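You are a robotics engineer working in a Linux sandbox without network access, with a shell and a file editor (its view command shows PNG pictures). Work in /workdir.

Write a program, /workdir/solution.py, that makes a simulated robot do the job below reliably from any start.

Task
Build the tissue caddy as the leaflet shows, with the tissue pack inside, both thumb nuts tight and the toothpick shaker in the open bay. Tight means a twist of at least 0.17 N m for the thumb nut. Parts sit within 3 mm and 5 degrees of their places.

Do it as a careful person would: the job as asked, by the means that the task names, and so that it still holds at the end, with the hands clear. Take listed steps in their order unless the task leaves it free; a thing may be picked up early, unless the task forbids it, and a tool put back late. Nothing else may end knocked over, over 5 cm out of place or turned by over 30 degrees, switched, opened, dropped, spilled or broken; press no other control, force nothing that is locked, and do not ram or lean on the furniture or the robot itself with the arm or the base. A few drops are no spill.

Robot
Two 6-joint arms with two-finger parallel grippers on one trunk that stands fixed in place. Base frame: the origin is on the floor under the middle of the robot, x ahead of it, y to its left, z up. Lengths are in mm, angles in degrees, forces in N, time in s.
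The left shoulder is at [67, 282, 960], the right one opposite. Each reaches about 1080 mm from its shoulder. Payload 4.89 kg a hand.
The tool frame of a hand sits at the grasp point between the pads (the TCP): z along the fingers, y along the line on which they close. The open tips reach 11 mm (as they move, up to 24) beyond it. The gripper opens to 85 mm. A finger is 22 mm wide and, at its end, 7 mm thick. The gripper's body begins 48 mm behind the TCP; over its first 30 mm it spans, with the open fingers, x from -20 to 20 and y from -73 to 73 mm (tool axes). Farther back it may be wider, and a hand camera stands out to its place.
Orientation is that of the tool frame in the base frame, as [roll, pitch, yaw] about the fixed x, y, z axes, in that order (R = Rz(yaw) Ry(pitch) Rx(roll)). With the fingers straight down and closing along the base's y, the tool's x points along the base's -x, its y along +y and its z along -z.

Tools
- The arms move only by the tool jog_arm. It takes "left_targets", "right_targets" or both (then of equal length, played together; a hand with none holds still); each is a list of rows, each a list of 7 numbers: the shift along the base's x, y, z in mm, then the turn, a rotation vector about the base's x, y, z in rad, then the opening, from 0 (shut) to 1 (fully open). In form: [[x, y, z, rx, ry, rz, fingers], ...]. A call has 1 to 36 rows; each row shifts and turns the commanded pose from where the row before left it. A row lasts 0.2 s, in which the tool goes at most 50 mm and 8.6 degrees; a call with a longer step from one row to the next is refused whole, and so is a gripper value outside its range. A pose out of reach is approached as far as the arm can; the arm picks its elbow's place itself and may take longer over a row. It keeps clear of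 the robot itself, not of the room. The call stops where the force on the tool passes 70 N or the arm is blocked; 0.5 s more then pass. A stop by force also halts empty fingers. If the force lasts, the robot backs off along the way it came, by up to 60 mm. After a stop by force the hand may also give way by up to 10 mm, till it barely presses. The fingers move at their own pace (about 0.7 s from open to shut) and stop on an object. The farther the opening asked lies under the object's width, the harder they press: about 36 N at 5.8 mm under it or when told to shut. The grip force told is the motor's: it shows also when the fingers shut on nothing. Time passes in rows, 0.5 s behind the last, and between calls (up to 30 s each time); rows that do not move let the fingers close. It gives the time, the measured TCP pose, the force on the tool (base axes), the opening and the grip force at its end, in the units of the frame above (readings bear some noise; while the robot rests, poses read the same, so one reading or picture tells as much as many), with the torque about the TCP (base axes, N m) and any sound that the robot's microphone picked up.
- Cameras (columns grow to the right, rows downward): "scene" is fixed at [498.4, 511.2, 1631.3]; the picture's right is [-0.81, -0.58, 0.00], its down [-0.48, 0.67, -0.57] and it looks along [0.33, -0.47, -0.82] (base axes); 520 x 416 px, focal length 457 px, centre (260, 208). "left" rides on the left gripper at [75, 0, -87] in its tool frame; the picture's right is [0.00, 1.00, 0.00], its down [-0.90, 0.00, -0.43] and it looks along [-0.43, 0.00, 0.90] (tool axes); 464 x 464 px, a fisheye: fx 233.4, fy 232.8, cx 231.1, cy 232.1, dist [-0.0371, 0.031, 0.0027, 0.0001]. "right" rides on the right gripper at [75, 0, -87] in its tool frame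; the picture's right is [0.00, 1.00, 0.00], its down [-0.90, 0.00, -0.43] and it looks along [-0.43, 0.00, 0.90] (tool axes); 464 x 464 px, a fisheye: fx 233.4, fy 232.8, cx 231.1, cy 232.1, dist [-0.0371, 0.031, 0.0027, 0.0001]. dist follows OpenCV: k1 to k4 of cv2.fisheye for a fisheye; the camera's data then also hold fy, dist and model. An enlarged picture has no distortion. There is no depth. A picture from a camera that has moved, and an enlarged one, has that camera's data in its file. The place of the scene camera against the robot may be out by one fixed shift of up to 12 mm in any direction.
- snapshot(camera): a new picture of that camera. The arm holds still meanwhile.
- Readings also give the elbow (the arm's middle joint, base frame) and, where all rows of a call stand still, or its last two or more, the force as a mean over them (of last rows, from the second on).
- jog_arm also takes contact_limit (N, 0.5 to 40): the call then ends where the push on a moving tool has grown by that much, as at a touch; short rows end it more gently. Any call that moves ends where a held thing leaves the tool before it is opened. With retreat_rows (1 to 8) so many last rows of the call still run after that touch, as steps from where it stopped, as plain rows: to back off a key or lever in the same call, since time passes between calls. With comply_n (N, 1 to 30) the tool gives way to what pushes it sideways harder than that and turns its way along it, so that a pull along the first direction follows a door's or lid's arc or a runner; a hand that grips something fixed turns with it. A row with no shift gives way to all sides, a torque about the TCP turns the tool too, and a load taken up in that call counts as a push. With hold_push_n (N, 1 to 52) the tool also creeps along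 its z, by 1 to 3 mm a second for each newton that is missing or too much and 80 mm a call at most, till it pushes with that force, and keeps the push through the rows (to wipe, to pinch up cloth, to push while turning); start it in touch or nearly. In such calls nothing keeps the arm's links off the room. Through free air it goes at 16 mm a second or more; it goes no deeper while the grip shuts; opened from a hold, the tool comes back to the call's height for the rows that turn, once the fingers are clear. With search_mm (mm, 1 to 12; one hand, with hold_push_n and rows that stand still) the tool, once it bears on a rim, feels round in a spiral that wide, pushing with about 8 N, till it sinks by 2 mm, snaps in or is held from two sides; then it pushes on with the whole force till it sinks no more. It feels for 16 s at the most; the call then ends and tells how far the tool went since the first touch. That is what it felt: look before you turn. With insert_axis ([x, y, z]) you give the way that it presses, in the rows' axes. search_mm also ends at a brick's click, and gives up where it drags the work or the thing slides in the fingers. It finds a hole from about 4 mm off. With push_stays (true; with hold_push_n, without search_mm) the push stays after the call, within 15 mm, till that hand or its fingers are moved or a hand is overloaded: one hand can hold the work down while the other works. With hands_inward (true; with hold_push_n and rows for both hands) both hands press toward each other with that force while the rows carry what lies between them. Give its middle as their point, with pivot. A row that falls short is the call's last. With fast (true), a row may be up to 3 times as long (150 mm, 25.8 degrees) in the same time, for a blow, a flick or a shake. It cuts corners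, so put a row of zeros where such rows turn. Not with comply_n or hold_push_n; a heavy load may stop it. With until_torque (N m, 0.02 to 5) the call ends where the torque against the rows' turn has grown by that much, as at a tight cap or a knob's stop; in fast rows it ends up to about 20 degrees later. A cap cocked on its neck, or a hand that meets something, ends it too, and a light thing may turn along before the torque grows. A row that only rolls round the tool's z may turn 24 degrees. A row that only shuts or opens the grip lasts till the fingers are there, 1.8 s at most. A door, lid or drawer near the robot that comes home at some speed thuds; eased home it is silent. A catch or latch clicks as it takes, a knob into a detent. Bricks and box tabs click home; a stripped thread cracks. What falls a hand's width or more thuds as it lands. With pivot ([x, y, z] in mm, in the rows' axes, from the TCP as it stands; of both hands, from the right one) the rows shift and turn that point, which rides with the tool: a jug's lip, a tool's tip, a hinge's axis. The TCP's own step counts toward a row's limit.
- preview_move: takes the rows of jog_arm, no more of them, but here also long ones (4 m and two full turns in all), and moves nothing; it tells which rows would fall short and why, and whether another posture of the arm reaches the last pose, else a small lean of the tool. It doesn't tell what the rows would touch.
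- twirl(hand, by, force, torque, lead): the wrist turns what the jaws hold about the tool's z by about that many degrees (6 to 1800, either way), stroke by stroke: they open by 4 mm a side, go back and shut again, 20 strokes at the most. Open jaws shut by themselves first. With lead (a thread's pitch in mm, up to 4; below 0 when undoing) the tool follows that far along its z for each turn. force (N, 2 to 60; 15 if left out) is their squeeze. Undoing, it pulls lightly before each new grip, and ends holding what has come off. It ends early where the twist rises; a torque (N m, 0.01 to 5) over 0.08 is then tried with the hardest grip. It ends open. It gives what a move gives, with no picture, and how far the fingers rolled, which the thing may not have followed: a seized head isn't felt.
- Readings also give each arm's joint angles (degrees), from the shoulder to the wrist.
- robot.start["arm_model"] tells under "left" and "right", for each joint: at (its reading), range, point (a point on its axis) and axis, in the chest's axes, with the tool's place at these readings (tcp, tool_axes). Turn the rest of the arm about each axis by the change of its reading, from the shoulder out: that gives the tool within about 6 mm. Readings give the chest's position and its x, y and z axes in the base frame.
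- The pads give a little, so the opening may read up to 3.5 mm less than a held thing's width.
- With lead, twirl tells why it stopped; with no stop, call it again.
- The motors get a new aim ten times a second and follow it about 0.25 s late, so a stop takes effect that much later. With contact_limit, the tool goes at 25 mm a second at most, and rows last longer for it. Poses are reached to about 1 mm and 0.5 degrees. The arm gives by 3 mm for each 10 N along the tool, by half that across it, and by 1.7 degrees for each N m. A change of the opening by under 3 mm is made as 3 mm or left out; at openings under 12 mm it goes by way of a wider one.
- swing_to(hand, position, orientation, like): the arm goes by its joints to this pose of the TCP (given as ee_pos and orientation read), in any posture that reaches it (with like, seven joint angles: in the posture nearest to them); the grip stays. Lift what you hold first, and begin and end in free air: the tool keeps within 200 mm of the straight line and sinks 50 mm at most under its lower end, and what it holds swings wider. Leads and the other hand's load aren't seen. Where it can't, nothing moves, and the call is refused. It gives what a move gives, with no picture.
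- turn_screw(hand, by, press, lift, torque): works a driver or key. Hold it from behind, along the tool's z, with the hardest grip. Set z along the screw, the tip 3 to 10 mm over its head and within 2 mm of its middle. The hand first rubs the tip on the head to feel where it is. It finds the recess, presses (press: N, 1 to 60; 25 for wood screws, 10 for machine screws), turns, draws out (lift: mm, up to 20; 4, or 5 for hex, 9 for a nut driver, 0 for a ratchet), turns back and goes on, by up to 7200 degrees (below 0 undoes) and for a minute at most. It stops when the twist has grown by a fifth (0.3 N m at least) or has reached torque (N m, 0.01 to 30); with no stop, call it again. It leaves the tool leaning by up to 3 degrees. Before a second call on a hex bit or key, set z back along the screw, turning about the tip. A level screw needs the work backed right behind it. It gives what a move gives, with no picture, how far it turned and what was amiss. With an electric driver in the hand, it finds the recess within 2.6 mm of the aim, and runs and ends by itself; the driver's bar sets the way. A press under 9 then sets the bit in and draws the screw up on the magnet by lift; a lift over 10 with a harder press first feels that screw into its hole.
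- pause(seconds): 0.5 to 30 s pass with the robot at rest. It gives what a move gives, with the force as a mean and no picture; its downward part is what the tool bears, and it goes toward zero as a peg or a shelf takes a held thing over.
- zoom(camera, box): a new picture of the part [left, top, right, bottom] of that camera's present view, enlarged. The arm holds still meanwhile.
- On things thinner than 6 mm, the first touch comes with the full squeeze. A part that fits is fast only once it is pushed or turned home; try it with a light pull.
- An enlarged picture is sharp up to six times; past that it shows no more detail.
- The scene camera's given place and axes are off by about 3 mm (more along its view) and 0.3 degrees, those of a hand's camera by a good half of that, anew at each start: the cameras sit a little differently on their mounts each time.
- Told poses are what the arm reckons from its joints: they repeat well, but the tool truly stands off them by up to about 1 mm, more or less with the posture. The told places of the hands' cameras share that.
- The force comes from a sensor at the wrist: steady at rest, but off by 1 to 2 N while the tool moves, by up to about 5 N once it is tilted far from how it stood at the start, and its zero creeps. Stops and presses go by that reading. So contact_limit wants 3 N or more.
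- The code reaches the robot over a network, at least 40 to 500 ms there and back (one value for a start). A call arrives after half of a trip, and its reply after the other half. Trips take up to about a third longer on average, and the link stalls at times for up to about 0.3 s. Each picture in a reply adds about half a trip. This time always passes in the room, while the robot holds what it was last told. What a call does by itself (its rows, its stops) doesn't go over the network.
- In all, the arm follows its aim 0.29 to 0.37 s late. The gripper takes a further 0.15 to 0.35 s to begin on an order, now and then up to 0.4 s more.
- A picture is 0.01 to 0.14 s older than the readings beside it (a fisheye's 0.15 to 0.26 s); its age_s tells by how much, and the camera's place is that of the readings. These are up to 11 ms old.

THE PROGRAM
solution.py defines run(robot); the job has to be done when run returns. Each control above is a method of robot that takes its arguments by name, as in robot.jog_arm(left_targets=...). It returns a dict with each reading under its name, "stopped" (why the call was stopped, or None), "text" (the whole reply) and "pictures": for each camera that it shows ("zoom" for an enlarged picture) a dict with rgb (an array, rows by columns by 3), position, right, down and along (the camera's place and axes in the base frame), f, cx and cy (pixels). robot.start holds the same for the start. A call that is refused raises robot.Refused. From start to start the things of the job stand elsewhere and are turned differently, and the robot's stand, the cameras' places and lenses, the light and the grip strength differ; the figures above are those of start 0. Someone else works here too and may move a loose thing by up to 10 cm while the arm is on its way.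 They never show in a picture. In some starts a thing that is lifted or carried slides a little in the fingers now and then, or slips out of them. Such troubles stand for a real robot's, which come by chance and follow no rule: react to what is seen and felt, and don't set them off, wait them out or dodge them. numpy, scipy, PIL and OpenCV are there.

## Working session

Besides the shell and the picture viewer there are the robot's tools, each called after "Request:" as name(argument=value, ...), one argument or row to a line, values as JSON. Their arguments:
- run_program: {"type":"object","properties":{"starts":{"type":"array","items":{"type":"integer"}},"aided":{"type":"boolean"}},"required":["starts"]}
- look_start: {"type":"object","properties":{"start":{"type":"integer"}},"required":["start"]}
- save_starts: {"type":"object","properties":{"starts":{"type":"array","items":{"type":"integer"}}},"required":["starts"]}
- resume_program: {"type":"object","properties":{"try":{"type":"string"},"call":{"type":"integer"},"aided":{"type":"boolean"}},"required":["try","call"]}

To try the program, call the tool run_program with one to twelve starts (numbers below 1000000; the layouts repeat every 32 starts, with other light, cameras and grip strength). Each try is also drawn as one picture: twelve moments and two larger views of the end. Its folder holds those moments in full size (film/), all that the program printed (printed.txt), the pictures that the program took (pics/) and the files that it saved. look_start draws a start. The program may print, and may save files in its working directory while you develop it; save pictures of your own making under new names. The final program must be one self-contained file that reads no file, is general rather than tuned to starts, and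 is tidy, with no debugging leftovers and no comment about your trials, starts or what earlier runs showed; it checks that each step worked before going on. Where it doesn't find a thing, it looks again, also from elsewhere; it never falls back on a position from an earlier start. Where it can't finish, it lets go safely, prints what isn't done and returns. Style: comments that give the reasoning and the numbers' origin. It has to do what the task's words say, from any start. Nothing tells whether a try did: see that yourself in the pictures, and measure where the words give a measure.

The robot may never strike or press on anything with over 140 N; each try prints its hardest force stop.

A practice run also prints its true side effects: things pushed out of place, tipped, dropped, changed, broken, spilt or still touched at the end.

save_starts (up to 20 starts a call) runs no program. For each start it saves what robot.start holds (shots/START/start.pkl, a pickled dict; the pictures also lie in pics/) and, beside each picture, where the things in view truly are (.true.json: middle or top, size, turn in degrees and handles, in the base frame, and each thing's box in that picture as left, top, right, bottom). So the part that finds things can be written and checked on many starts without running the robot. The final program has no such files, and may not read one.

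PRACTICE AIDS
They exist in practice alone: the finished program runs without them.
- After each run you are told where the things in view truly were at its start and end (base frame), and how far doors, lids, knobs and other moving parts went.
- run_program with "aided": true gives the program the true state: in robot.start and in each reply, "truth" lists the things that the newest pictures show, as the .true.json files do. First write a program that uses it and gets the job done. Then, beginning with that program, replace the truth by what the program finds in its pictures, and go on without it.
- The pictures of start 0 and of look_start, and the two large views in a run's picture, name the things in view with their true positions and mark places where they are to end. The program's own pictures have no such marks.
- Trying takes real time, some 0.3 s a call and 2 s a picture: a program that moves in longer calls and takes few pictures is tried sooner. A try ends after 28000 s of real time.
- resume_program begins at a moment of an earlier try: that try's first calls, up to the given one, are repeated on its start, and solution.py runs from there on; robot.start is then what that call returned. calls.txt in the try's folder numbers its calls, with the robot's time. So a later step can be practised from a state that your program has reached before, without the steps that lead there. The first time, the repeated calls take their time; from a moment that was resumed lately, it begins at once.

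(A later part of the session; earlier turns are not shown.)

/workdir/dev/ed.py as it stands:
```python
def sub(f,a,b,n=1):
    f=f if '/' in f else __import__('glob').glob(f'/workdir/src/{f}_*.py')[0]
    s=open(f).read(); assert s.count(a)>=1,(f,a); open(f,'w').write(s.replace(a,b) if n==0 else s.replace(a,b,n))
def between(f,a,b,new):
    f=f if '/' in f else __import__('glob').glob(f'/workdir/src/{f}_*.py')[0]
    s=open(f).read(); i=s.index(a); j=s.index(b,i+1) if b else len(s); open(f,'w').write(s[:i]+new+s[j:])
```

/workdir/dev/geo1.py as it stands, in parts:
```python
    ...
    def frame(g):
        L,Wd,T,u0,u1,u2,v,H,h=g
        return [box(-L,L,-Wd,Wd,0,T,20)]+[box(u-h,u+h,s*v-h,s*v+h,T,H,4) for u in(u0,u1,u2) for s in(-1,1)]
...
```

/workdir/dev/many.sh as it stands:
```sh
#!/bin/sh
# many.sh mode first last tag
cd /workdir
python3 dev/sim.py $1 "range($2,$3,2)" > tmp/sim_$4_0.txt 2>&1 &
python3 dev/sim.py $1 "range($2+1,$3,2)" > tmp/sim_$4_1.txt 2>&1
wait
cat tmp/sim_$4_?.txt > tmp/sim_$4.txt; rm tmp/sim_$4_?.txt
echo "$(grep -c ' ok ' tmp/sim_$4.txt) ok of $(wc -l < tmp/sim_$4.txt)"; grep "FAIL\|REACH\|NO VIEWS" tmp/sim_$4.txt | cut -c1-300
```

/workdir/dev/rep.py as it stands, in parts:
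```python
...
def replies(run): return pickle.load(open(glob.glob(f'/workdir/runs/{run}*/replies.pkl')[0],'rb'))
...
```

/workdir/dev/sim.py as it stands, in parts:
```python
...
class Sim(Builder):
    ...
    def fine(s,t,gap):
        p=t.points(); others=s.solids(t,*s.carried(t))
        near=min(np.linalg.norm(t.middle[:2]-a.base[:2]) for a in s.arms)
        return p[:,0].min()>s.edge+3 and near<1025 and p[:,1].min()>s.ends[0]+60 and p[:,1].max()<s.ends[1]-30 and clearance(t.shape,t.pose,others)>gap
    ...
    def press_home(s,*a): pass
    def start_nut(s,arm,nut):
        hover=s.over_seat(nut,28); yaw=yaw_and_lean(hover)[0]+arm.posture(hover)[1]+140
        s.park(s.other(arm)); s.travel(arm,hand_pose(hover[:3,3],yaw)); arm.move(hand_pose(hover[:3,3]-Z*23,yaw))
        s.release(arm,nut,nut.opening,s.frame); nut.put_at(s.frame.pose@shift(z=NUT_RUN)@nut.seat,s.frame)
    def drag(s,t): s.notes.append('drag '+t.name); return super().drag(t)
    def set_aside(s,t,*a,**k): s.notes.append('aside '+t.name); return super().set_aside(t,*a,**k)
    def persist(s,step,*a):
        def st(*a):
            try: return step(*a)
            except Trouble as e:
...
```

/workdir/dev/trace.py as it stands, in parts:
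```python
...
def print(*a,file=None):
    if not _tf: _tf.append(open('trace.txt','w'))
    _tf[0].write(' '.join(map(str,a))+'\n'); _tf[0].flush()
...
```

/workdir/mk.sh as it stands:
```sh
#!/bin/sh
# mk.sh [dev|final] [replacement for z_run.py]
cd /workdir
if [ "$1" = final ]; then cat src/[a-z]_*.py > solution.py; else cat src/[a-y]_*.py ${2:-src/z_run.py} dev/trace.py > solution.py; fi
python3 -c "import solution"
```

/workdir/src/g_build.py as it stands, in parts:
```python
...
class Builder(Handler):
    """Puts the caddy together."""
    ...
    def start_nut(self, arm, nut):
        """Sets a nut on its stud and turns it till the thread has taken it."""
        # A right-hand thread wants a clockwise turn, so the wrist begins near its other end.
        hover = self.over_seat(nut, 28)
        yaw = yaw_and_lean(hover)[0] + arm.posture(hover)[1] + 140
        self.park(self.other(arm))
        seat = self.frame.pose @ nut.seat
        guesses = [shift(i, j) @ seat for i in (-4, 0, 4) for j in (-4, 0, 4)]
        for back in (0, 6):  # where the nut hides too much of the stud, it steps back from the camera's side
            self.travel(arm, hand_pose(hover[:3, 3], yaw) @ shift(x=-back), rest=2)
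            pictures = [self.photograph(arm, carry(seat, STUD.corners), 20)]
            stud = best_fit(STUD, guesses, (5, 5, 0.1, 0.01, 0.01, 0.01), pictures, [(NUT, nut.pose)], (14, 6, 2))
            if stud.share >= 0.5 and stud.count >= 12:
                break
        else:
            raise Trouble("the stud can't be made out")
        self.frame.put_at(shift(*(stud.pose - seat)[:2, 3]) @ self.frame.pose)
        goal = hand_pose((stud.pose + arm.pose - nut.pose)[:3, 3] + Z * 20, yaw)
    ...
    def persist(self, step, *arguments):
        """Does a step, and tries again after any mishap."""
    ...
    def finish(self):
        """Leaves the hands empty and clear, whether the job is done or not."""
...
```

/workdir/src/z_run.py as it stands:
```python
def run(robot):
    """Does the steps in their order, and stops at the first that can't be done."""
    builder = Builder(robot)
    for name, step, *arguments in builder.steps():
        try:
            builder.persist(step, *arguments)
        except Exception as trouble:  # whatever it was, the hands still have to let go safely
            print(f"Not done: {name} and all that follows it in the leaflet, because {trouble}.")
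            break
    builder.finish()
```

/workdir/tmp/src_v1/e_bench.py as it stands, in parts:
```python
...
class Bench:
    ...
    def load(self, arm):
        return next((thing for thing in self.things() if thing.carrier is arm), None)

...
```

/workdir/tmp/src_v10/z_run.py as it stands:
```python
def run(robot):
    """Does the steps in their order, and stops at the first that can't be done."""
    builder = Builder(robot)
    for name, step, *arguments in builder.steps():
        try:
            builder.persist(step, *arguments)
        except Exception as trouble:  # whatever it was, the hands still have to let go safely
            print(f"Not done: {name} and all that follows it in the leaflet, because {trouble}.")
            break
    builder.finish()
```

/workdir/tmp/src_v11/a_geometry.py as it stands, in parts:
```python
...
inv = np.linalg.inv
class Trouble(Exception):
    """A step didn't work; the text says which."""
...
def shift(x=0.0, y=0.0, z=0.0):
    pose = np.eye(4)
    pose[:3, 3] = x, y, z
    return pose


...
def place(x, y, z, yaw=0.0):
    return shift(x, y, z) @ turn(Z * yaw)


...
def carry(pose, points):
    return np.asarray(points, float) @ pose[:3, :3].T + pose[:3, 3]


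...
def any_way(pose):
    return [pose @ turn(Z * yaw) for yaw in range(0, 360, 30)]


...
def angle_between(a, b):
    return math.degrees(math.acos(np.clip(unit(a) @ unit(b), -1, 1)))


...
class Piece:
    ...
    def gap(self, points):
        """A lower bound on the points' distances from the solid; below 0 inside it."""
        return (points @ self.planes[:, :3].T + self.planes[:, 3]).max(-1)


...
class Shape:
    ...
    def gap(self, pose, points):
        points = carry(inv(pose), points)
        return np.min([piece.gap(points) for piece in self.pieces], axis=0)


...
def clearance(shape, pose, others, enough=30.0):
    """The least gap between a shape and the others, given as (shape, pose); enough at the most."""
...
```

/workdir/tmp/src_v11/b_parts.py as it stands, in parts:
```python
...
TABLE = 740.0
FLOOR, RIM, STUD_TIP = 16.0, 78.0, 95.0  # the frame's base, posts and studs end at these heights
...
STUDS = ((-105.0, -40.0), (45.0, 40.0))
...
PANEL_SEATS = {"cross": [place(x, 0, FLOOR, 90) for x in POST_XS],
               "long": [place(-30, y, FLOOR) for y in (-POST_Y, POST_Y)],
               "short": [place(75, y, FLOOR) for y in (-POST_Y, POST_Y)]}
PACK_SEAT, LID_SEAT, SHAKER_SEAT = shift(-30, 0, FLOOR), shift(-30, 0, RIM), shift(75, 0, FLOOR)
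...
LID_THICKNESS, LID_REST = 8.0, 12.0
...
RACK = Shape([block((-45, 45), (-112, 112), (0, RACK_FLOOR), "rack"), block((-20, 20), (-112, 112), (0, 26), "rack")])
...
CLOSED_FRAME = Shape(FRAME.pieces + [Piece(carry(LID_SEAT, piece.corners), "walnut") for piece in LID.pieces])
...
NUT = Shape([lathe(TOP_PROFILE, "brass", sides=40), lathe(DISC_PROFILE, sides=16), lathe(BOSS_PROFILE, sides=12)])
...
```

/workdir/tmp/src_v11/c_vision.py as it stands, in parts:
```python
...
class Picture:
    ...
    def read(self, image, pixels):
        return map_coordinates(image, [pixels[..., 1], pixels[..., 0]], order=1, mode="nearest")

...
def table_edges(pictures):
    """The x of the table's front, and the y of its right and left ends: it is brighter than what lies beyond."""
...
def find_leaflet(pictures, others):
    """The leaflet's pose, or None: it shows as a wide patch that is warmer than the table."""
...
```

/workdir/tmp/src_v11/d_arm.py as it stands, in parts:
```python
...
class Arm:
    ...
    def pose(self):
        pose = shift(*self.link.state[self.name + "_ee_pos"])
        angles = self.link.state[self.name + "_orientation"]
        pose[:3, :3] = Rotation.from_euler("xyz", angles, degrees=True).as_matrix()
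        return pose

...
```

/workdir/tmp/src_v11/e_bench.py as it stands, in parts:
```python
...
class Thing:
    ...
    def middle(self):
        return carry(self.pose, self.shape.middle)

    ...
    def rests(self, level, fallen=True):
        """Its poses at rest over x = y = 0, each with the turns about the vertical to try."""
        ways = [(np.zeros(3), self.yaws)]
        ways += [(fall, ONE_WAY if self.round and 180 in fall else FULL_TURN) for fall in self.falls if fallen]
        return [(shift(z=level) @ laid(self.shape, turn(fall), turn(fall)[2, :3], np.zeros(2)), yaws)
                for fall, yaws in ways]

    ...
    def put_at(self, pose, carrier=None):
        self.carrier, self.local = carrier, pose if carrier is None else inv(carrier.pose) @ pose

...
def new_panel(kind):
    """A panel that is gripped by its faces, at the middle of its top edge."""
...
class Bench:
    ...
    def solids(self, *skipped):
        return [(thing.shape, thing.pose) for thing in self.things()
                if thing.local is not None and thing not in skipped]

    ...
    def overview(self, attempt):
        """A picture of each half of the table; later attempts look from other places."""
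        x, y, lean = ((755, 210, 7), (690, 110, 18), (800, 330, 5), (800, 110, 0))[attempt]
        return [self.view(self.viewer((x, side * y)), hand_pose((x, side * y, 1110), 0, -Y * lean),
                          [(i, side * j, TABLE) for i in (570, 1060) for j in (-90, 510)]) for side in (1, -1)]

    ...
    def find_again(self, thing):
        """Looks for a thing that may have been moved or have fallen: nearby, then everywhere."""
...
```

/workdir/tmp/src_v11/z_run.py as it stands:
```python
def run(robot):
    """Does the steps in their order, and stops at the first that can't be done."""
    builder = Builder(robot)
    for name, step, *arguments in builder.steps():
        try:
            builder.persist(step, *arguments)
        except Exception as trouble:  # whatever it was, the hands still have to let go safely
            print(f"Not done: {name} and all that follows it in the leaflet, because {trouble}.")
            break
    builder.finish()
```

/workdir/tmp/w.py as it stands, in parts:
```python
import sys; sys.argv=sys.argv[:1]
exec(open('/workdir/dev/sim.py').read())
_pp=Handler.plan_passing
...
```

```bash
cd /workdir && cp tmp/final_v11.py solution.py; for d in runs/050_start*; do echo == $d; grep "INJECTED\|trying again\|Error\|opening [0-9.]* .* w \(1[0-9]\|2[0-9]\)\.[0-9] [23]" $d/trace.txt | sed 's/F \[.*\] w/w/' | cut -c1-130; done; tail -n 12 runs/050_start2/trace.txt | cut -c1-200
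```

```text
== runs/050_start13
  [96 196s] opening 16.0 right [678.8, -290.7, 764.7] [179.4, -49.8, 160.2] w 22.4 28.7
INJECTED rest 84 skew 90
  [117 246s] opening 9.6 right [665.9, -284.4, 767.9] [179.9, -0.1, -112.4] w 15.1 22.3
INJECTED moved 22 rest now 84
INJECTED rest 84 skew 60
  [138 300s] opening 14.1 right [651.5, -295.3, 767.2] [179.8, -0.2, 102.0] w 14.8 3.9
trying again: the thumb nut isn't where it was
INJECTED failed the thumb nut isn't where it was
INJECTED rest 84 skew 30
INJECTED moved 22 rest now 84
  [183 417s] opening 16.0 right [666.6, -301.5, 767.7] [-179.9, 0.0, -169.2] w 22.8 28.8
  [204 469s] opening 16.0 right [660.2, -289.5, 767.6] [-180.0, 34.6, 131.0] w 22.8 29.4
  [225 523s] opening 16.0 right [668.8, -298.6, 765.6] [179.9, 0.0, 176.2] w 22.8 25.6
INJECTED stud back 0 0.71 20 [0.6  0.09]
INJECTED stud back 3 0.86 24 [0.63 0.06]
INJECTED stud back 6 0.82 23 [0.64 0.2 ]
INJECTED stud back 9 0.86 24 [0.6  0.09]
  [259 721s] opening 16.0 right [922.1, -152.8, 765.1] [180.0, -0.1, 160.5] w 22.8 29.4
  [281 778s] opening 16.0 right [851.2, -126.5, 767.2] [-179.8, 26.0, -68.9] w 22.8 29.9
INJECTED rest 0 skew 90
  [302 837s] opening 16.0 right [853.4, -133.9, 767.6] [179.9, 26.3, -77.9] w 22.4 28.8
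INJECTED rest 44 skew 60
  [323 892s] opening 16.7 right [851.4, -124.6, 766.9] [-179.7, -0.1, 158.0] w 23.1 22.5
INJECTED moved 217 rest now 44
INJECTED rest 44 skew 30
  [344 948s] opening 17.5 right [829.8, -340.7, 767.4] [-179.9, -0.3, 123.2] w 24.5 28.6
INJECTED moved 43 rest now 44
  [365 1001s] opening 16.0 right [849.6, -372.6, 767.3] [180.0, 18.1, 93.3] w 22.8 26.5
  [386 1054s] opening 16.0 right [849.3, -380.6, 765.7] [-179.9, 0.0, 175.3] w 22.4 29.4
INJECTED stud back 0 1.0 17 [-6.14 -0.51]
INJECTED stud back 3 1.0 20 [-6.31 -0.4 ]
INJECTED stud back 6 1.0 28 [-6.52 -0.4 ]
INJECTED stud back 9 0.96 27 [-6.41 -0.57]
== runs/050_start2
  [92 212s] opening 16.0 right [683.6, -93.8, 765.6] [-179.6, 0.0, -75.7] w 22.9 24.9
TypeError: cannot unpack non-iterable NoneType object
== runs/050_start26
  [84 198s] opening 9.0 left [851.7, 104.4, 817.1] [179.9, 0.2, 173.6] w 16.0 25.6
INJECTED rest 84 skew 60
  [182 425s] opening 14.1 right [630.9, -17.0, 766.9] [179.8, 0.0, 150.0] w 14.8 2.3
  [189 437s] opening 14.1 right [629.8, -15.0, 767.6] [-180.0, 0.4, 121.5] w 14.8 3.5
trying again: the thumb nut isn't where it was
INJECTED failed the thumb nut isn't where it was
INJECTED rest 84 skew 90
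INJECTED moved 36 rest now 84
INJECTED rest 84 skew 30
INJECTED moved 40 rest now 84
INJECTED stud back 0 0.75 21 [ 1.53 -1.28]
INJECTED stud back 3 0.89 25 [ 1.61 -1.58]
INJECTED stud back 6 0.93 26 [ 1.13 -1.17]
INJECTED stud back 9 0.86 24 [ 1.52 -1.18]
  [341 924s] opening 16.0 left [641.7, 83.1, 767.7] [-179.8, 26.2, 146.4] w 22.8 20.8
INJECTED rest 0 skew 60
  [362 976s] opening 16.0 left [642.3, 87.7, 767.7] [180.0, -18.0, -106.5] w 22.8 20.5
INJECTED rest 44 skew 90
INJECTED moved 26 rest now 44
INJECTED rest 44 skew 30
INJECTED moved 41 rest now 44
INJECTED stud back 0 0.93 26 [-1.32  1.42]
INJECTED stud back 3 0.93 26 [-1.1   1.58]
INJECTED stud back 6 0.93 26 [-1.41  1.43]
INJECTED stud back 9 0.96 27 [-1.3   1.69]
== runs/050_start7
  [55 129s] opening 9.0 right [881.6, -189.9, 815.8] [179.9, 0.1, -166.1] w 16.1 21.3
  [107 250s] opening 16.0 right [666.8, -45.4, 766.0] [-180.0, -0.1, -178.7] w 22.3 21.2
  [130 312s] opening 16.0 left [648.3, 66.9, 767.2] [-180.0, 34.6, 87.6] w 22.8 21.2
INJECTED rest 84 skew 30
  [151 369s] opening 17.3 left [645.7, 56.8, 767.4] [-179.8, -0.2, 117.2] w 23.7 20.8
INJECTED moved 42 rest now 84
INJECTED rest 84 skew 90
  [172 424s] opening 9.6 left [650.9, 98.4, 767.7] [179.9, -0.4, -152.6] w 14.7 22.1
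INJECTED moved 39 rest now 84
INJECTED rest 84 skew 60
  [193 484s] opening 14.1 left [652.6, 136.6, 768.5] [179.8, 0.4, 175.5] w 14.7 2.7
trying again: the thumb nut isn't where it was
INJECTED failed the thumb nut isn't where it was
  [226 565s] opening 16.0 left [656.5, 132.3, 767.0] [-179.9, -0.1, -124.5] w 22.8 20.9
  [247 624s] opening 16.0 left [652.1, 153.0, 767.9] [-180.0, 34.2, 86.4] w 22.8 21.4
  [269 686s] opening 16.0 right [651.4, 140.2, 766.2] [179.9, 0.3, -146.6] w 22.3 21.6
INJECTED stud back 0 0.83 20 [0.53 0.57]
INJECTED stud back 3 0.96 27 [0.41 0.59]
INJECTED stud back 6 0.89 25 [0.49 0.88]
INJECTED stud back 9 0.89 25 [0.67 0.68]
  [308 919s] opening 16.0 left [872.2, 138.3, 768.2] [-179.8, 26.0, 89.6] w 22.8 21.1
INJECTED rest 44 skew 90
  [329 974s] opening 15.8 left [870.4, 129.0, 767.5] [179.9, -0.1, 171.9] w 22.1 21.4
INJECTED moved 220 rest now 44
INJECTED rest 44 skew 30
  [351 1036s] opening 17.5 left [650.4, 118.5, 766.9] [179.7, 0.0, 115.5] w 24.4 21.1
INJECTED moved 45 rest now 44
INJECTED rest 44 skew 60
  [372 1093s] opening 16.7 left [630.2, 158.8, 766.7] [-179.6, -0.1, 176.6] w 22.1 21.1
INJECTED moved 32 rest now 44
  [393 1150s] opening 16.0 left [643.7, 137.6, 767.7] [-179.8, 25.6, 177.1] w 22.8 21.7
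  [414 1208s] opening 16.0 left [653.2, 135.9, 765.8] [-179.8, -0.2, 168.7] w 22.3 21.0
INJECTED stud back 0 0.79 22 [-0.88 -8.73]
INJECTED stud back 3 0.04 1 [-1.01 -5.67]
INJECTED stud back 6 0.07 2 [-1.96 -6.29]
INJECTED stud back 9 0.07 2 [-1.53 -7.59]
  File "solution.py", line 2185, in run
    try: _run(robot)
         ~~~~^^^^^^^
  File "solution.py", line 2037, in run
    if not nut.fallen: lay(nut,angle)
                       ~~~^^^^^^^^^^^
  File "solution.py", line 2032, in lay
    arm,(goal,)=held; b.lift(arm); b.set_down(arm,nut,shift(z=-DROP)@goal)
    ^^^^^^^^^^^
TypeError: cannot unpack non-iterable NoneType object

END [110 260s] 38 pictures, cpu 17
```

```bash
cd /workdir && cat > tmp/e.py <<'EOF'
import sys; sys.path.insert(0,'/workdir/dev')
from ed import *
sub('g','''        for back in (0, 6):  # where the nut hides too much of the stud, it steps back from the camera's side
''','''        for back in (3, 8):  # right over the stud, the nut would hide the most of it from the camera
''')
EOF
python3 tmp/e.py; cat > dev/z_resume.py <<'EOF'
def run(robot):
    b = Builder(robot)
    pictures=b.overview(0); b.edge,b.ends=table_edges(pictures); b.arms[1].least_y=b.ends[0]-20
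    b.frame.put_at(place(779,46,TABLE,-89)); b.frame.shape=CLOSED_FRAME
    b.rack.shape=RACK; b.rack.put_at(place(870,325,TABLE,-28)); b.stand.put_at(place(847,-253,TABLE,-84))
    for kind,seats in PANEL_SEATS.items():
        for s in seats: p=new_panel(kind); p.put_at(b.frame.pose@s,b.frame); b.panels.append(p)
    b.pack.put_at(b.frame.pose@PACK_SEAT,b.frame); b.shaker.put_at(place(656,189,TABLE,0))
    b.nuts[0].put_at(b.frame.pose@shift(*STUDS[0],RIM+LID_THICKNESS),b.frame)
    b.leaflet.put_at(find_leaflet(pictures,b.solids(b.leaflet)))
    b.nuts[1].put_at(place(750,-120,TABLE,0))
    b.find_again(b.frame); b.find_again(b.nuts[1])
    b.persist(b.fit_nut,b.nuts[1],STUDS[1]); b.persist(b.fit,b.shaker,any_way(SHAKER_SEAT))
    b.finish()
EOF
./mk.sh dev dev/z_resume.py; : > tmp/resume.txt; tail -n 25 dev/trace.py | cut -c1-220; tail -n 2 runs/049_start314/calls.txt
```

```text
        try: r=f(self,*a,**k)
        finally: QUIET[0]=q
        if not q: post(self,a,r)
        return r
    setattr(cls,name,g)
quiet(Builder,'examine',lambda s,a,r:print('   examined',r,sp(a[0].pose),'p',len(PICS)-3))
quiet(Builder,'choose_tipping',lambda s,a,r:r and a[1] is a[0].local and print('   tipping',r[0].name,yaw_and_lean(a[0].pose@r[1].pose),'to',sp(r[2][-1])))
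# injected slips: DROPS maps a thing's name to the travel calls' (count, share of rows)
DROPS={}
_tr=Bench.travel
def travel(self,arm,goal,rest=1):
    load=self.carried(arm); plan=load and DROPS.get(load[0].name)
    if plan and np.linalg.norm((goal-arm.pose)[:2,3])>60:
        share=plan.pop(0)
        if share is not None:
            oj=arm.jog
            def cut(rows,**k):
                del arm.jog
                n=max(1,int(len(rows)*share)); keep=arm.opening; op=min(85,arm.width+16)
                R=[[*map(float,r),(keep if i<max(0,n-2) else op)/85 if keep>0 or i>=max(0,n-2) else 0.0] for i,r in enumerate(rows[:n+2][:36])]
                arm.link.call('jog_arm',**{arm.name+'_targets':R}); arm.link.call('pause',seconds=1); arm.set_opening(keep)
                print('INJECTED drop of',load[0].name,f'{share:.2f}',arm.pose[:3,3]); return 'the held thing left the tool'
            arm.jog=cut
    return _tr(self,arm,goal,rest)
Bench.travel=travel
443 1334.0 s zoom
444 1342.3 s jog_arm
```

Request:
resume_program(
  try="049_start314",
  call=444,
  aided=true,
)

```text
start 314: the program ran to its end; ended at 1343 s after 0 calls; force stops 0; side effects: none; picture: runs/051_start314/film.png
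truly, at the start (base frame, mm): caddy frame middle [880.0, -4.0, 787.0], turned -96.0 degrees; cross panel middle [825.0, 242.0, 779.0], turned -28.0 degrees; cross panel middle [871.0, 326.0, 779.0], turned -28.0 degrees; cross panel middle [901.0, 383.0, 779.0], turned -28.0 degrees; long panel middle [916.0, 411.0, 779.0], turned -28.0 degrees; long panel middle [855.0, 298.0, 779.0], turned -28.0 degrees; short panel middle [840.0, 270.0, 779.0], turned -28.0 degrees; short panel middle [886.0, 354.0, 779.0], turned -28.0 degrees; tissue pack middle [716.0, -169.0, 765.0], turned -82.0 degrees; slotted lid middle [846.0, -253.0, 756.0], turned -84.0 degrees; toothpick shaker middle [656.0, 189.0, 783.0], turned -14.0 degrees; thumb nut middle [725.0, -18.0, 747.0], turned -28.0 degrees; thumb nut middle [714.0, 121.0, 747.0], turned 15.0 degrees; panel stand middle [871.0, 326.0, 753.0], turned -118.0 degrees; lid rest middle [846.0, -253.0, 746.0], turned -84.0 degrees
truly, at the end (base frame, mm): caddy frame middle [779.0, 46.0, 787.0], turned -89.0 degrees; cross panel middle [780.0, 2.0, 787.0], turned 1.0 degrees; cross panel middle [777.0, 151.0, 787.0], turned 1.0 degrees; cross panel middle [781.0, -58.0, 787.0], turned 1.0 degrees; long panel middle [818.0, 78.0, 787.0], turned -89.0 degrees; long panel middle [738.0, 77.0, 787.0], turned -89.0 degrees; short panel middle [740.0, -29.0, 787.0], turned -89.0 degrees; short panel middle [820.0, -27.0, 787.0], turned -89.0 degrees; tissue pack middle [778.0, 76.0, 781.0], turned -89.0 degrees; slotted lid middle [778.0, 77.0, 822.0], turned 91.0 degrees; toothpick shaker middle [656.0, 189.0, 783.0], turned -14.0 degrees; thumb nut middle [747.0, -97.0, 751.0], turned 102.0 degrees; thumb nut middle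 [736.0, 151.0, 833.0], turned 50.0 degrees; panel stand middle [870.0, 325.0, 753.0], turned -118.0 degrees; lid rest middle [847.0, -253.0, 746.0], turned -84.0 degrees
```

```bash
cd /workdir && tail -n 14 runs/051_start314/trace.txt | cut -c1-200; grep -n "resume.txt" -B6 -A10 dev/trace.py | cut -c1-220; python3 -c "
import pickle; s=pickle.load(open('shots/0/start.pkl','rb')); print(s.keys())"; ls shots | head -40 | tr '\n' ' '
```

```text
           ~~~~~~~~~~~^^^^^^^^^^^^^^^^^^^^^^^^
  File "solution.py", line 761, in follow
    return self.jog(rows + [np.zeros(6)] * rest, **options)
           ~~~~~~~~^^^^^^^^^^^^^^^^^^^^^^^^^^^^^^^^^^^^^^^^
  File "solution.py", line 2131, in jog
    r=_ex(self,rows,**k)
  File "solution.py", line 766, in jog
    reply = self.link.call("jog_arm", **{self.name + "_targets": rows[first:first + self.ROWS]}, **options)
  File "solution.py", line 2055, in call
    if nm!=name: raise RuntimeError(f'replay out of step at {self.n}: {name} for {nm}')
                 ^^^^^^^^^^^^^^^^^^^^^^^^^^^^^^^^^^^^^^^^^^^^^^^^^^^^^^^^^^^^^^^^^^^^^^
RuntimeError: replay out of step at 8: jog_arm for zoom

END [8 18s] 2 pictures, cpu 1
113-Bench.__init__=init
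114-_run=run
115-def run(robot):
116-    t0=time.process_time()
117-    if robot.start['t']>0:
118-        import glob
119:        old=pickle.load(open(glob.glob('/workdir/runs/'+open('/workdir/tmp/resume.txt').read().strip()+'*/replies.pkl')[0],'rb'))
120-        n=min(range(len(old)),key=lambda k:abs(old[k][1].get('t',-1e9)-robot.start['t']))
121-        REPLAY.extend(old[1:n+1])
122-        class R:
123-            start=old[0][1]
124-            def __getattr__(s,name,robot=robot): return getattr(robot,name)
125-        robot=R()
126-    REPLIES.append(('start',robot.start))
127-    try: _run(robot)
128-    except Exception: print(traceback.format_exc()[-700:])
129-    print('END',tnow(),len(PICS),'pictures, cpu',round(time.process_time()-t0)); dump()
dict_keys(['stopped', 'text', 't', 'left_ee_pos', 'left_orientation', 'left_contact_force', 'left_torque', 'left_gripper_width', 'left_gripper_force', 'left_joint angles', 'left_elbow', 'right_ee_pos', 'right_orientation', 'right_contact_force', 'right_torque', 'right_gripper_width', 'right_gripper_force', 'right_joint angles', 'right_elbow', 'chest position', 'chest axes', 'pictures', 'arm_model'])
0 1 10 11 12 13 14 15 2 3 32 33 34 35 4 5 6 7 8 9 
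```

```bash
cd /workdir && python3 - <<'EOF'
s=open('dev/trace.py').read()
s=s.replace("    if robot.start['t']>0:\n","""    if robot.start['t']>0 and not open('/workdir/tmp/resume.txt').read().strip():
        first=pickle.load(open('/workdir/runs/050_start26/replies.pkl','rb'))[0][1]
        class R:
            start={**first,**{k:v for k,v in robot.start.items() if k!='pictures'}}
            def __getattr__(s,name,robot=robot): return getattr(robot,name)
        robot=R()
    elif robot.start['t']>0:
""")
open('dev/trace.py','w').write(s)
EOF
./mk.sh dev dev/z_resume.py
```

```text
(no output)
```

Request:
resume_program(
  try="049_start314",
  call=444,
  aided=true,
)

```text
start 314: the program ran to its end; ended at 1939 s after 157 calls; force stops 0; side effects: none; picture: runs/052_start314/film.png
truly, at the start (base frame, mm): caddy frame middle [880.0, -4.0, 787.0], turned -96.0 degrees; cross panel middle [825.0, 242.0, 779.0], turned -28.0 degrees; cross panel middle [871.0, 326.0, 779.0], turned -28.0 degrees; cross panel middle [901.0, 383.0, 779.0], turned -28.0 degrees; long panel middle [916.0, 411.0, 779.0], turned -28.0 degrees; long panel middle [855.0, 298.0, 779.0], turned -28.0 degrees; short panel middle [840.0, 270.0, 779.0], turned -28.0 degrees; short panel middle [886.0, 354.0, 779.0], turned -28.0 degrees; tissue pack middle [716.0, -169.0, 765.0], turned -82.0 degrees; slotted lid middle [846.0, -253.0, 756.0], turned -84.0 degrees; toothpick shaker middle [656.0, 189.0, 783.0], turned -14.0 degrees; thumb nut middle [725.0, -18.0, 747.0], turned -28.0 degrees; thumb nut middle [714.0, 121.0, 747.0], turned 15.0 degrees; panel stand middle [871.0, 326.0, 753.0], turned -118.0 degrees; lid rest middle [846.0, -253.0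, 746.0], turned -84.0 degrees
truly, at the end (base frame, mm): caddy frame middle [781.0, 46.0, 787.0], turned -88.0 degrees; cross panel middle [783.0, 1.0, 787.0], turned 2.0 degrees; cross panel middle [778.0, 151.0, 787.0], turned 2.0 degrees; cross panel middle [785.0, -59.0, 787.0], turned 2.0 degrees; long panel middle [821.0, 78.0, 787.0], turned -88.0 degrees; long panel middle [741.0, 75.0, 787.0], turned -88.0 degrees; short panel middle [744.0, -31.0, 787.0], turned -88.0 degrees; short panel middle [824.0, -27.0, 787.0], turned -88.0 degrees; tissue pack middle [780.0, 76.0, 781.0], turned -88.0 degrees; slotted lid middle [781.0, 77.0, 822.0], turned 92.0 degrees; toothpick shaker middle [784.0, -29.0, 799.0], turned -75.0 degrees; thumb nut middle [823.0, 2.0, 833.0], turned 105.0 degrees; thumb nut middle [738.0, 150.0, 833.0], turned 51.0 degrees; panel stand middle [870.0, 325.0, 753.0], turned -118.0 degrees; lid rest middle [847.0, -253.0, 746.0], turned -84.0 degrees
```

```bash
cd /workdir && cp tmp/final_v11.py solution.py; grep -v "best \|  fit \|33.0   " runs/052_start314/trace.txt | sed 's/F \[.*\] w/w/' | cut -c1-170 | head -70
```

```text
[5 1353s] find_again frame
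      !! truth thumb nut [747. -97. 751.] yaw 102.0 tilt 84 off [-3.  23.   3.5] 0
   found (777.50,44.55,740.00) yaw -88.54 tilt 0.00
[10 1366s] find_again thumb nut
   examined True (740.41,-96.89,750.74) yaw 5.10 tilt 84.01 p 6
   found (740.41,-96.89,750.74) yaw 5.10 tilt 84.01
[21 1402s] fit_nut thumb nut 
[21 1402s] stand_up thumb nut
[21 1402s] set_aside thumb nut
   grasp thumb nut   right [749.82 -96.05 767.76] (95.0992479535699, array([ 0.,  0., -0.])) goal (723.90,-153.90,750.74) yaw -54.90 tilt 84.01
trying again: the thumb nut isn't where it was
[23 1410s] recover 
[24 1413s] find_again frame
   found (777.70,44.41,740.00) yaw -88.48 tilt 0.00
[29 1426s] find_again thumb nut
   examined True (740.16,-96.41,750.74) yaw 0.01 tilt 84.01 p 14
   found (740.16,-96.41,750.74) yaw 0.01 tilt 84.01
[40 1462s] fit_nut thumb nut 
[40 1462s] stand_up thumb nut
[40 1462s] set_aside thumb nut
   grasp thumb nut   right [749.61 -99.19 767.52] (90.00764154583139, array([10.,  0., -0.])) goal (721.73,-156.27,750.74) yaw -29.99 tilt 84.01
  [45 1479s] opening 9.6 right [751.3, -99.6, 766.9] [-179.8, 9.8, -80.6] w 14.8 24.0
    [48 1487s] jog_arm >> stopped in row 10 (right hand): TOUCH
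  [48 1487s] lower right 29.0 -> 26.2 right [729.3, -163.9, 767.1] [-179.9, 9.6, -119.9] w 14.8 24.1
  [49 1489s] opening 32.6 right [729.3, -163.9, 767.1] [-179.9, 9.6, -119.9] w 32.5 0.1
[51 1492s] find_again thumb nut
   examined True (725.24,-155.58,750.74) yaw -36.64 tilt 84.01 p 20
   found (725.24,-155.58,750.74) yaw -36.64 tilt 84.01
   tipping right (-36.65707441366923, array([29.59, 39.76, -0.  ])) to (731.22,-160.03,743.00) yaw -36.66 tilt 0.00
  [66 1542s] opening 16.0 right [743.5, -168.2, 765.4] [-180.0, -49.8, 150.4] w 22.7 25.5
    [69 1551s] jog_arm >> stopped in row 10 (right hand): TOUCH
  [69 1551s] lower right 29.0 -> 24.6 right [721.2, -152.4, 766.1] [179.9, 34.1, 143.2] w 22.7 25.5
  [70 1552s] opening 39.0 right [721.2, -152.4, 766.1] [179.9, 34.1, 143.2] w 39.2 0.1
[72 1555s] find_again thumb nut
      !! truth thumb nut [ 732. -160.  747.] yaw 75.0 tilt 0 off [ 0.73 -1.3  -4.52] 0
   examined True (732.97,-159.15,740.00) yaw -46.87 tilt 0.00 p 26
   found (732.97,-159.15,740.00) yaw -46.87 tilt 0.00
  [87 1605s] opening 16.0 right [732.5, -160.0, 765.8] [180.0, 0.0, -166.6] w 22.4 25.9
   [92 1618s] settled [ 0.12 -0.21  0.7   0.4  -0.1  -0.06]
    [93 1621s] jog_arm >> stopped in row 9 (right hand): TOUCH
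  [93 1621s] lower right 17.0 -> 13.1 right [821.7, 2.5, 858.0] [-179.6, 0.1, -19.8] w 22.4 24.9
  [95 1631s] PULL right [821.9, 3.3, 855.8] [-179.9, 0.5, 68.4] w 22.4 25.3
  [97 1635s] opening 38.0 right [821.5, 2.9, 854.2] [-179.6, 0.3, 68.3] w 38.4 0.0
[98 1636s] tighten thumb nut
  [101 1644s] opening 33.0 right [821.3, 3.0, 882.8] [180.0, -0.3, -159.9] w 33.3 0.0
    [103 1712s] twirl >> fingers rolled: 1050.0 | strokes: 7
  [104 1714s] opening 33.0 right [822.8, 2.9, 855.3] [179.6, 0.7, 50.9] w 33.3 0.0
    [106 1779s] twirl >> fingers rolled: 900.0 | strokes: 6
  [107 1781s] opening 33.0 right [823.0, 1.9, 853.2] [-179.8, 0.5, 51.4] w 33.9 0.0
    [109 1806s] twirl >> fingers rolled: 38.0 | strokes: 2 | stopped: the twist at the wrist rose to the torque asked for
  [110 1808s] opening 33.0 right [822.9, 2.6, 853.7] [179.9, 0.2, -135.8] w 33.3 0.0
[111 1809s] fit shaker 
[111 1809s] stand_up shaker
   grasp shaker   47.0   left [656.   189.   817.92] (0.0, array([ 0., -0.,  0.])) goal (782.56,-28.32,756.00) yaw -88.48 tilt 0.00
  [117 1828s] opening 33.0 left [654.2, 187.3, 817.5] [179.6, -0.1, 180.0] w 39.2 25.6
    [120 1833s] jog_arm >> stopped in row 5 (left hand): the held thing left the tool; the commanded pose is now the measured one
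trying again: the left arm was stopped: stopped in row 5 (left hand): the held thing left the tool; the commanded pose is now the measured one
[120 1833s] recover 
[121 1834s] find_again frame
      !! truth shaker [648. 187. 783.] yaw -8.0 tilt 0 off [  -5.87    0.07 -108.2 ] 0
   found (780.70,44.29,740.00) yaw -87.82 tilt 0.00
[125 1843s] find_again shaker
   examined True (648.28,185.45,740.00) yaw -22.18 tilt 0.00 p 39
   found (648.28,185.45,740.00) yaw -22.18 tilt 0.00
[135 1876s] fit shaker 
[135 1876s] stand_up shaker
   grasp shaker   47.0   left [648.28 185.45 817.92] (-22.179668205520578, array([ 0.,  0., -0.])) goal (783.55,-30.65,756.00) yaw -87.82 tilt 0.00
  [140 1896s] opening 33.0 left [646.1, 185.9, 817.6] [180.0, -0.6, 157.7] w 39.2 26.0
   in hand [-1.83 -1.13 78.58 -0.05  0.04 -0.12] frame (780.52,45.43,740.00) yaw -87.93 tilt 0.00
   [149 1916s] settled [-0.17 -0.06  0.48  0.05  0.24  0.15]
```

```bash
cd /workdir && python3 - <<'EOF'
s=open('dev/sim.py').read()
s=s.replace("""    def start_nut(s,arm,nut):
""","""    def start_nut(s,arm,nut):
        if 'n' in s.mode and not hasattr(nut,'was'):
            nut.was=1
            for _ in range(3000):
                rest,_y=(R:=nut.rests(0))[s.rng.integers(len(R))]
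                nut.put_at(place(*(s.frame.middle[:2]+s.rng.normal(0,110,2)),0,s.rng.uniform(0,360))@rest)
                if s.fine(nut,float(os.environ.get('GAP',1))) and not s.fine(nut,25) and nut.middle[0]>s.edge+15 and not any(sh.gap(p,nut.middle)<0 for sh,p in s.solids(nut)): break
            s.notes.append(f'dropped nut at {carry(inv(s.frame.pose),nut.middle)} gap {clearance(NUT,nut.pose,s.solids(nut)):.0f} rest {angle_between(nut.up,Z):.0f}'); s.doubted.add(nut); raise Trouble('moved')
""")
open('dev/sim.py','w').write(s)
EOF
PAT=2 dev/many.sh n 0 40 n1; cut -c1-260 tmp/sim_n1.txt | head -50
```

```text
35 ok of 40
n 4 4 FAIL there is no way to move the thumb nut 21s 247 | aside shaker; dropped nut at [ 81.4 -74.5   9.8] gap 8 rest 44; aside thumb nut; aside thumb nut; dropped nut at [ 10.7 -67.7   9.8] gap 4 rest 44; aside thumb nut; drag thumb nut; TROUBLE there is no way to move the thumb nut; aside thumb n
n 14 14 FAIL there is no way to move the thumb nut 20s 176 | aside shaker; dropped nut at [-95.3  69.    7.5] gap 4 rest 0; aside thumb nut; drag thumb nut; TROUBLE there is no way to move the thumb nut; aside thumb nut; drag thumb nut; TROUBLE there is no way to move the thumb nut
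n 18 18 FAIL there is no way to move the thumb nut 14s 172 | aside thumb nut; dropped nut at [-130.   -14.6   11.5] gap 2 rest 84; aside thumb nut; drag thumb nut; TROUBLE there is no way to move the thumb nut; aside thumb nut; drag thumb nut; TROUBLE there is no way to move the thumb nut
n 5 5 FAIL there is no way to move the thumb nut 10s 152 | dropped nut at [-88.   68.5   9.8] gap 2 rest 44; aside thumb nut; drag thumb nut; TROUBLE there is no way to move the thumb nut; aside thumb nut; drag thumb nut; TROUBLE there is no way to move the thumb nut
n 17 17 FAIL there is no way to move the thumb nut 8s 158 | dropped nut at [141.1 -43.9   7.5] gap 11 rest 180; aside thumb nut; drag thumb nut; TROUBLE there is no way to move the thumb nut; aside thumb nut; drag thumb nut; TROUBLE there is no way to move the thumb nut
n 0 0 ok 21s 315 | dropped nut at [ 17.1 -67.1   7.5] gap 2 rest 180; aside thumb nut; aside thumb nut; dropped nut at [110.7 -81.3   7.5] gap 16 rest 180; aside thumb nut
n 2 2 ok 16s 236 | dropped nut at [-22.1 -87.5   9.8] gap 18 rest 44; aside thumb nut; dropped nut at [-22.6 -78.6   7.5] gap 13 rest 0
n 4 4 FAIL there is no way to move the thumb nut 21s 247 | aside shaker; dropped nut at [ 81.4 -74.5   9.8] gap 8 rest 44; aside thumb nut; aside thumb nut; dropped nut at [ 10.7 -67.7   9.8] gap 4 rest 44; aside thumb nut; drag thumb nut; TROUBLE there is no 
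n 6 6 ok 22s 271 | aside tissue pack; dropped nut at [-145.   -46.5    7.5] gap 14 rest 0; aside thumb nut; dropped nut at [-21.9 -84.    9.8] gap 16 rest 44; aside thumb nut
n 8 8 ok 19s 300 | aside shaker; dropped nut at [ 5.4 67.1  7.5] gap 2 rest 180; aside thumb nut; dropped nut at [-107.8   97.     9.8] gap 15 rest 44; aside thumb nut
n 10 10 ok 17s 269 | dropped nut at [-203.5   34.5   11.5] gap 6 rest 84; aside thumb nut; dropped nut at [ -36.1 -167.     9.8] gap 9 rest 44; aside thumb nut
n 12 12 ok 31s 293 | aside thumb nut; aside thumb nut; dropped nut at [-2.2 81.7  9.8] gap 18 rest 44; aside thumb nut; dropped nut at [ 6.9 73.4 11.5] gap 6 rest 84; aside thumb nut
n 14 14 FAIL there is no way to move the thumb nut 20s 176 | aside shaker; dropped nut at [-95.3  69.    7.5] gap 4 rest 0; aside thumb nut; drag thumb nut; TROUBLE there is no way to move the thumb nut; aside thumb nut; drag thumb nut; TROUBLE there is no way
n 16 16 ok 20s 313 | aside tissue pack; aside shaker; dropped nut at [ 99.8 180.6   7.5] gap 15 rest 180; dropped nut at [  6.5 -71.7   7.5] gap 6 rest 180; aside thumb nut
n 18 18 FAIL there is no way to move the thumb nut 14s 172 | aside thumb nut; dropped nut at [-130.   -14.6   11.5] gap 2 rest 84; aside thumb nut; drag thumb nut; TROUBLE there is no way to move the thumb nut; aside thumb nut; drag thumb nut; TROUBLE there is
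n 20 20 ok 46s 326 | aside thumb nut; dropped nut at [245.   96.8   7.5] gap 14 rest 180; aside thumb nut; aside thumb nut; dropped nut at [ 16.5 -73.4  11.5] gap 6 rest 84; aside thumb nut; aside shaker
n 22 22 ok 22s 297 | aside thumb nut; dropped nut at [-72.9 -79.9   9.8] gap 13 rest 44; aside thumb nut; dropped nut at [102.5  67.6   7.5] gap 2 rest 180; aside thumb nut
n 24 24 ok 17s 217 | aside shaker; dropped nut at [80.7 78.3  7.5] gap 13 rest 0; dropped nut at [137.4  54.8   7.5] gap 7 rest 0
n 26 26 ok 26s 283 | aside thumb nut; aside thumb nut; dropped nut at [  -9.  -135.5    9.8] gap 4 rest 44; dropped nut at [92.8 87.3  9.8] gap 21 rest 44; aside thumb nut
n 28 28 ok 46s 274 | aside shaker; aside thumb nut; aside thumb nut; aside thumb nut; dropped nut at [-44.8 -82.2   7.5] gap 17 rest 0; dropped nut at [181.6  14.4   7.5] gap 9 rest 0
n 30 30 ok 29s 297 | aside shaker; aside thumb nut; dropped nut at [28.3 75.7  7.5] gap 10 rest 180; aside thumb nut; aside thumb nut; dropped nut at [119.6  77.3   7.5] gap 12 rest 0
n 32 0 ok 17s 250 | dropped nut at [ 50.3 -73.7   7.5] gap 8 rest 0; aside thumb nut; dropped nut at [-123.8  164.    11.5] gap 15 rest 84; aside thumb nut
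n 34 2 ok 19s 268 | dropped nut at [ -66.3 -116.5    9.8] gap 19 rest 44; aside thumb nut; dropped nut at [ 38.  -84.2   9.8] gap 16 rest 44; aside thumb nut
n 36 4 ok 49s 286 | aside shaker; dropped nut at [-109.3   75.     7.5] gap 4 rest 0; aside thumb nut; aside thumb nut; dropped nut at [-14.  -66.3  11.5] gap 4 rest 84; aside thumb nut
n 38 6 ok 39s 281 | aside tissue pack; dropped nut at [89.2 82.9  9.8] gap 17 rest 44; aside thumb nut; aside thumb nut; dropped nut at [-94.8 -83.    7.5] gap 17 rest 0; aside thumb nut
n 1 1 ok 25s 298 | aside shaker; dropped nut at [ 55.5 -71.5   9.8] gap 5 rest 44; aside thumb nut; aside thumb nut; dropped nut at [28.8 87.7 11.5] gap 25 rest 84; aside thumb nut
n 3 3 ok 29s 265 | aside thumb nut; dropped nut at [36.7 73.   7.5] gap 8 rest 0; aside thumb nut; dropped nut at [278.4 157.2  11.5] gap 8 rest 84; aside thumb nut
n 5 5 FAIL there is no way to move the thumb nut 10s 152 | dropped nut at [-88.   68.5   9.8] gap 2 rest 44; aside thumb nut; drag thumb nut; TROUBLE there is no way to move the thumb nut; aside thumb nut; drag thumb nut; TROUBLE there is no way to move the th
n 7 7 ok 17s 267 | aside shaker; dropped nut at [-31.1  83.3   7.5] gap 18 rest 180; aside thumb nut; dropped nut at [187.  135.7   7.5] gap 18 rest 0
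n 9 9 ok 21s 253 | dropped nut at [ 94.6 140.5   7.5] gap 20 rest 0; dropped nut at [ 22.4 127.4   7.5] gap 20 rest 180; aside thumb nut
n 11 11 ok 27s 266 | aside thumb nut; dropped nut at [51.  68.8  7.5] gap 3 rest 0; aside thumb nut; dropped nut at [-107.9   84.1    9.8] gap 19 rest 44; aside thumb nut
n 13 13 ok 30s 264 | dropped nut at [-85.  -71.    7.5] gap 6 rest 180; aside thumb nut; dropped nut at [-80.6 -90.3   7.5] gap 25 rest 0; aside thumb nut
n 15 15 ok 38s 313 | aside thumb nut; aside thumb nut; dropped nut at [30.7 83.5  7.5] gap 18 rest 180; aside thumb nut; aside thumb nut; dropped nut at [-139.2  -66.6    7.5] gap 9 rest 0; aside thumb nut
n 17 17 FAIL there is no way to move the thumb nut 8s 158 | dropped nut at [141.1 -43.9   7.5] gap 11 rest 180; aside thumb nut; drag thumb nut; TROUBLE there is no way to move the thumb nut; aside thumb nut; drag thumb nut; TROUBLE there is no way to move the
n 19 19 ok 22s 314 | aside shaker; aside thumb nut; dropped nut at [  63.4 -106.1    7.5] gap 12 rest 180; aside thumb nut; dropped nut at [  94.3 -198.7   11.5] gap 9 rest 84; aside thumb nut
n 21 21 ok 42s 301 | aside thumb nut; dropped nut at [ 173.4 -197.4    7.5] gap 7 rest 180; aside thumb nut; aside thumb nut; dropped nut at [-79.4 -82.8   7.5] gap 17 rest 0; aside thumb nut
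n 23 23 ok 32s 327 | aside shaker; dropped nut at [142.9  19.6   7.5] gap 12 rest 180; aside thumb nut; aside shaker; aside thumb nut; dropped nut at [-86.5 -69.8  11.5] gap 4 rest 84; aside thumb nut
n 25 25 ok 27s 284 | dropped nut at [-16.9 -83.7   9.8] gap 15 rest 44; aside thumb nut; aside thumb nut; dropped nut at [ 47.2 -71.6  11.5] gap 8 rest 84; aside thumb nut
n 27 27 ok 25s 264 | aside thumb nut; dropped nut at [-120.4 -246.5    7.5] gap 10 rest 180; dropped nut at [-109.3  -84.1    7.5] gap 19 rest 0; aside thumb nut
n 29 29 ok 20s 250 | dropped nut at [  52.7 -269.7    7.5] gap 19 rest 0; aside thumb nut; dropped nut at [-118.7  -73.6   11.5] gap 8 rest 84; aside thumb nut
n 31 31 ok 22s 271 | dropped nut at [-22.7  84.6   7.5] gap 5 rest 0; aside thumb nut; aside shaker; dropped nut at [130.3 -76.   11.5] gap 14 rest 84; aside thumb nut
n 33 1 ok 23s 264 | aside shaker; dropped nut at [105.4  81.3   7.5] gap 16 rest 0; aside thumb nut; dropped nut at [-9.7 85.1  9.8] gap 16 rest 44; aside thumb nut
n 35 3 ok 27s 277 | aside thumb nut; dropped nut at [121.2 -89.8   9.8] gap 24 rest 44; aside thumb nut; dropped nut at [-159.   -81.1    9.8] gap 22 rest 44; aside thumb nut
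n 37 5 ok 18s 309 | dropped nut at [-136.1   56.4    7.5] gap 6 rest 180; aside thumb nut; dropped nut at [-143.2   35.2    7.5] gap 13 rest 180; aside thumb nut; aside thumb nut
n 39 7 ok 25s 298 | aside shaker; dropped nut at [27.  80.3  7.5] gap 15 rest 0; dropped nut at [154.2   6.5  11.5] gap 10 rest 84; aside thumb nut; aside thumb nut; aside thumb nut; aside thumb nut
```

```bash
cd /workdir && cp -r src tmp/src_v12 && ./mk.sh dev
```

```text
(no output)
```

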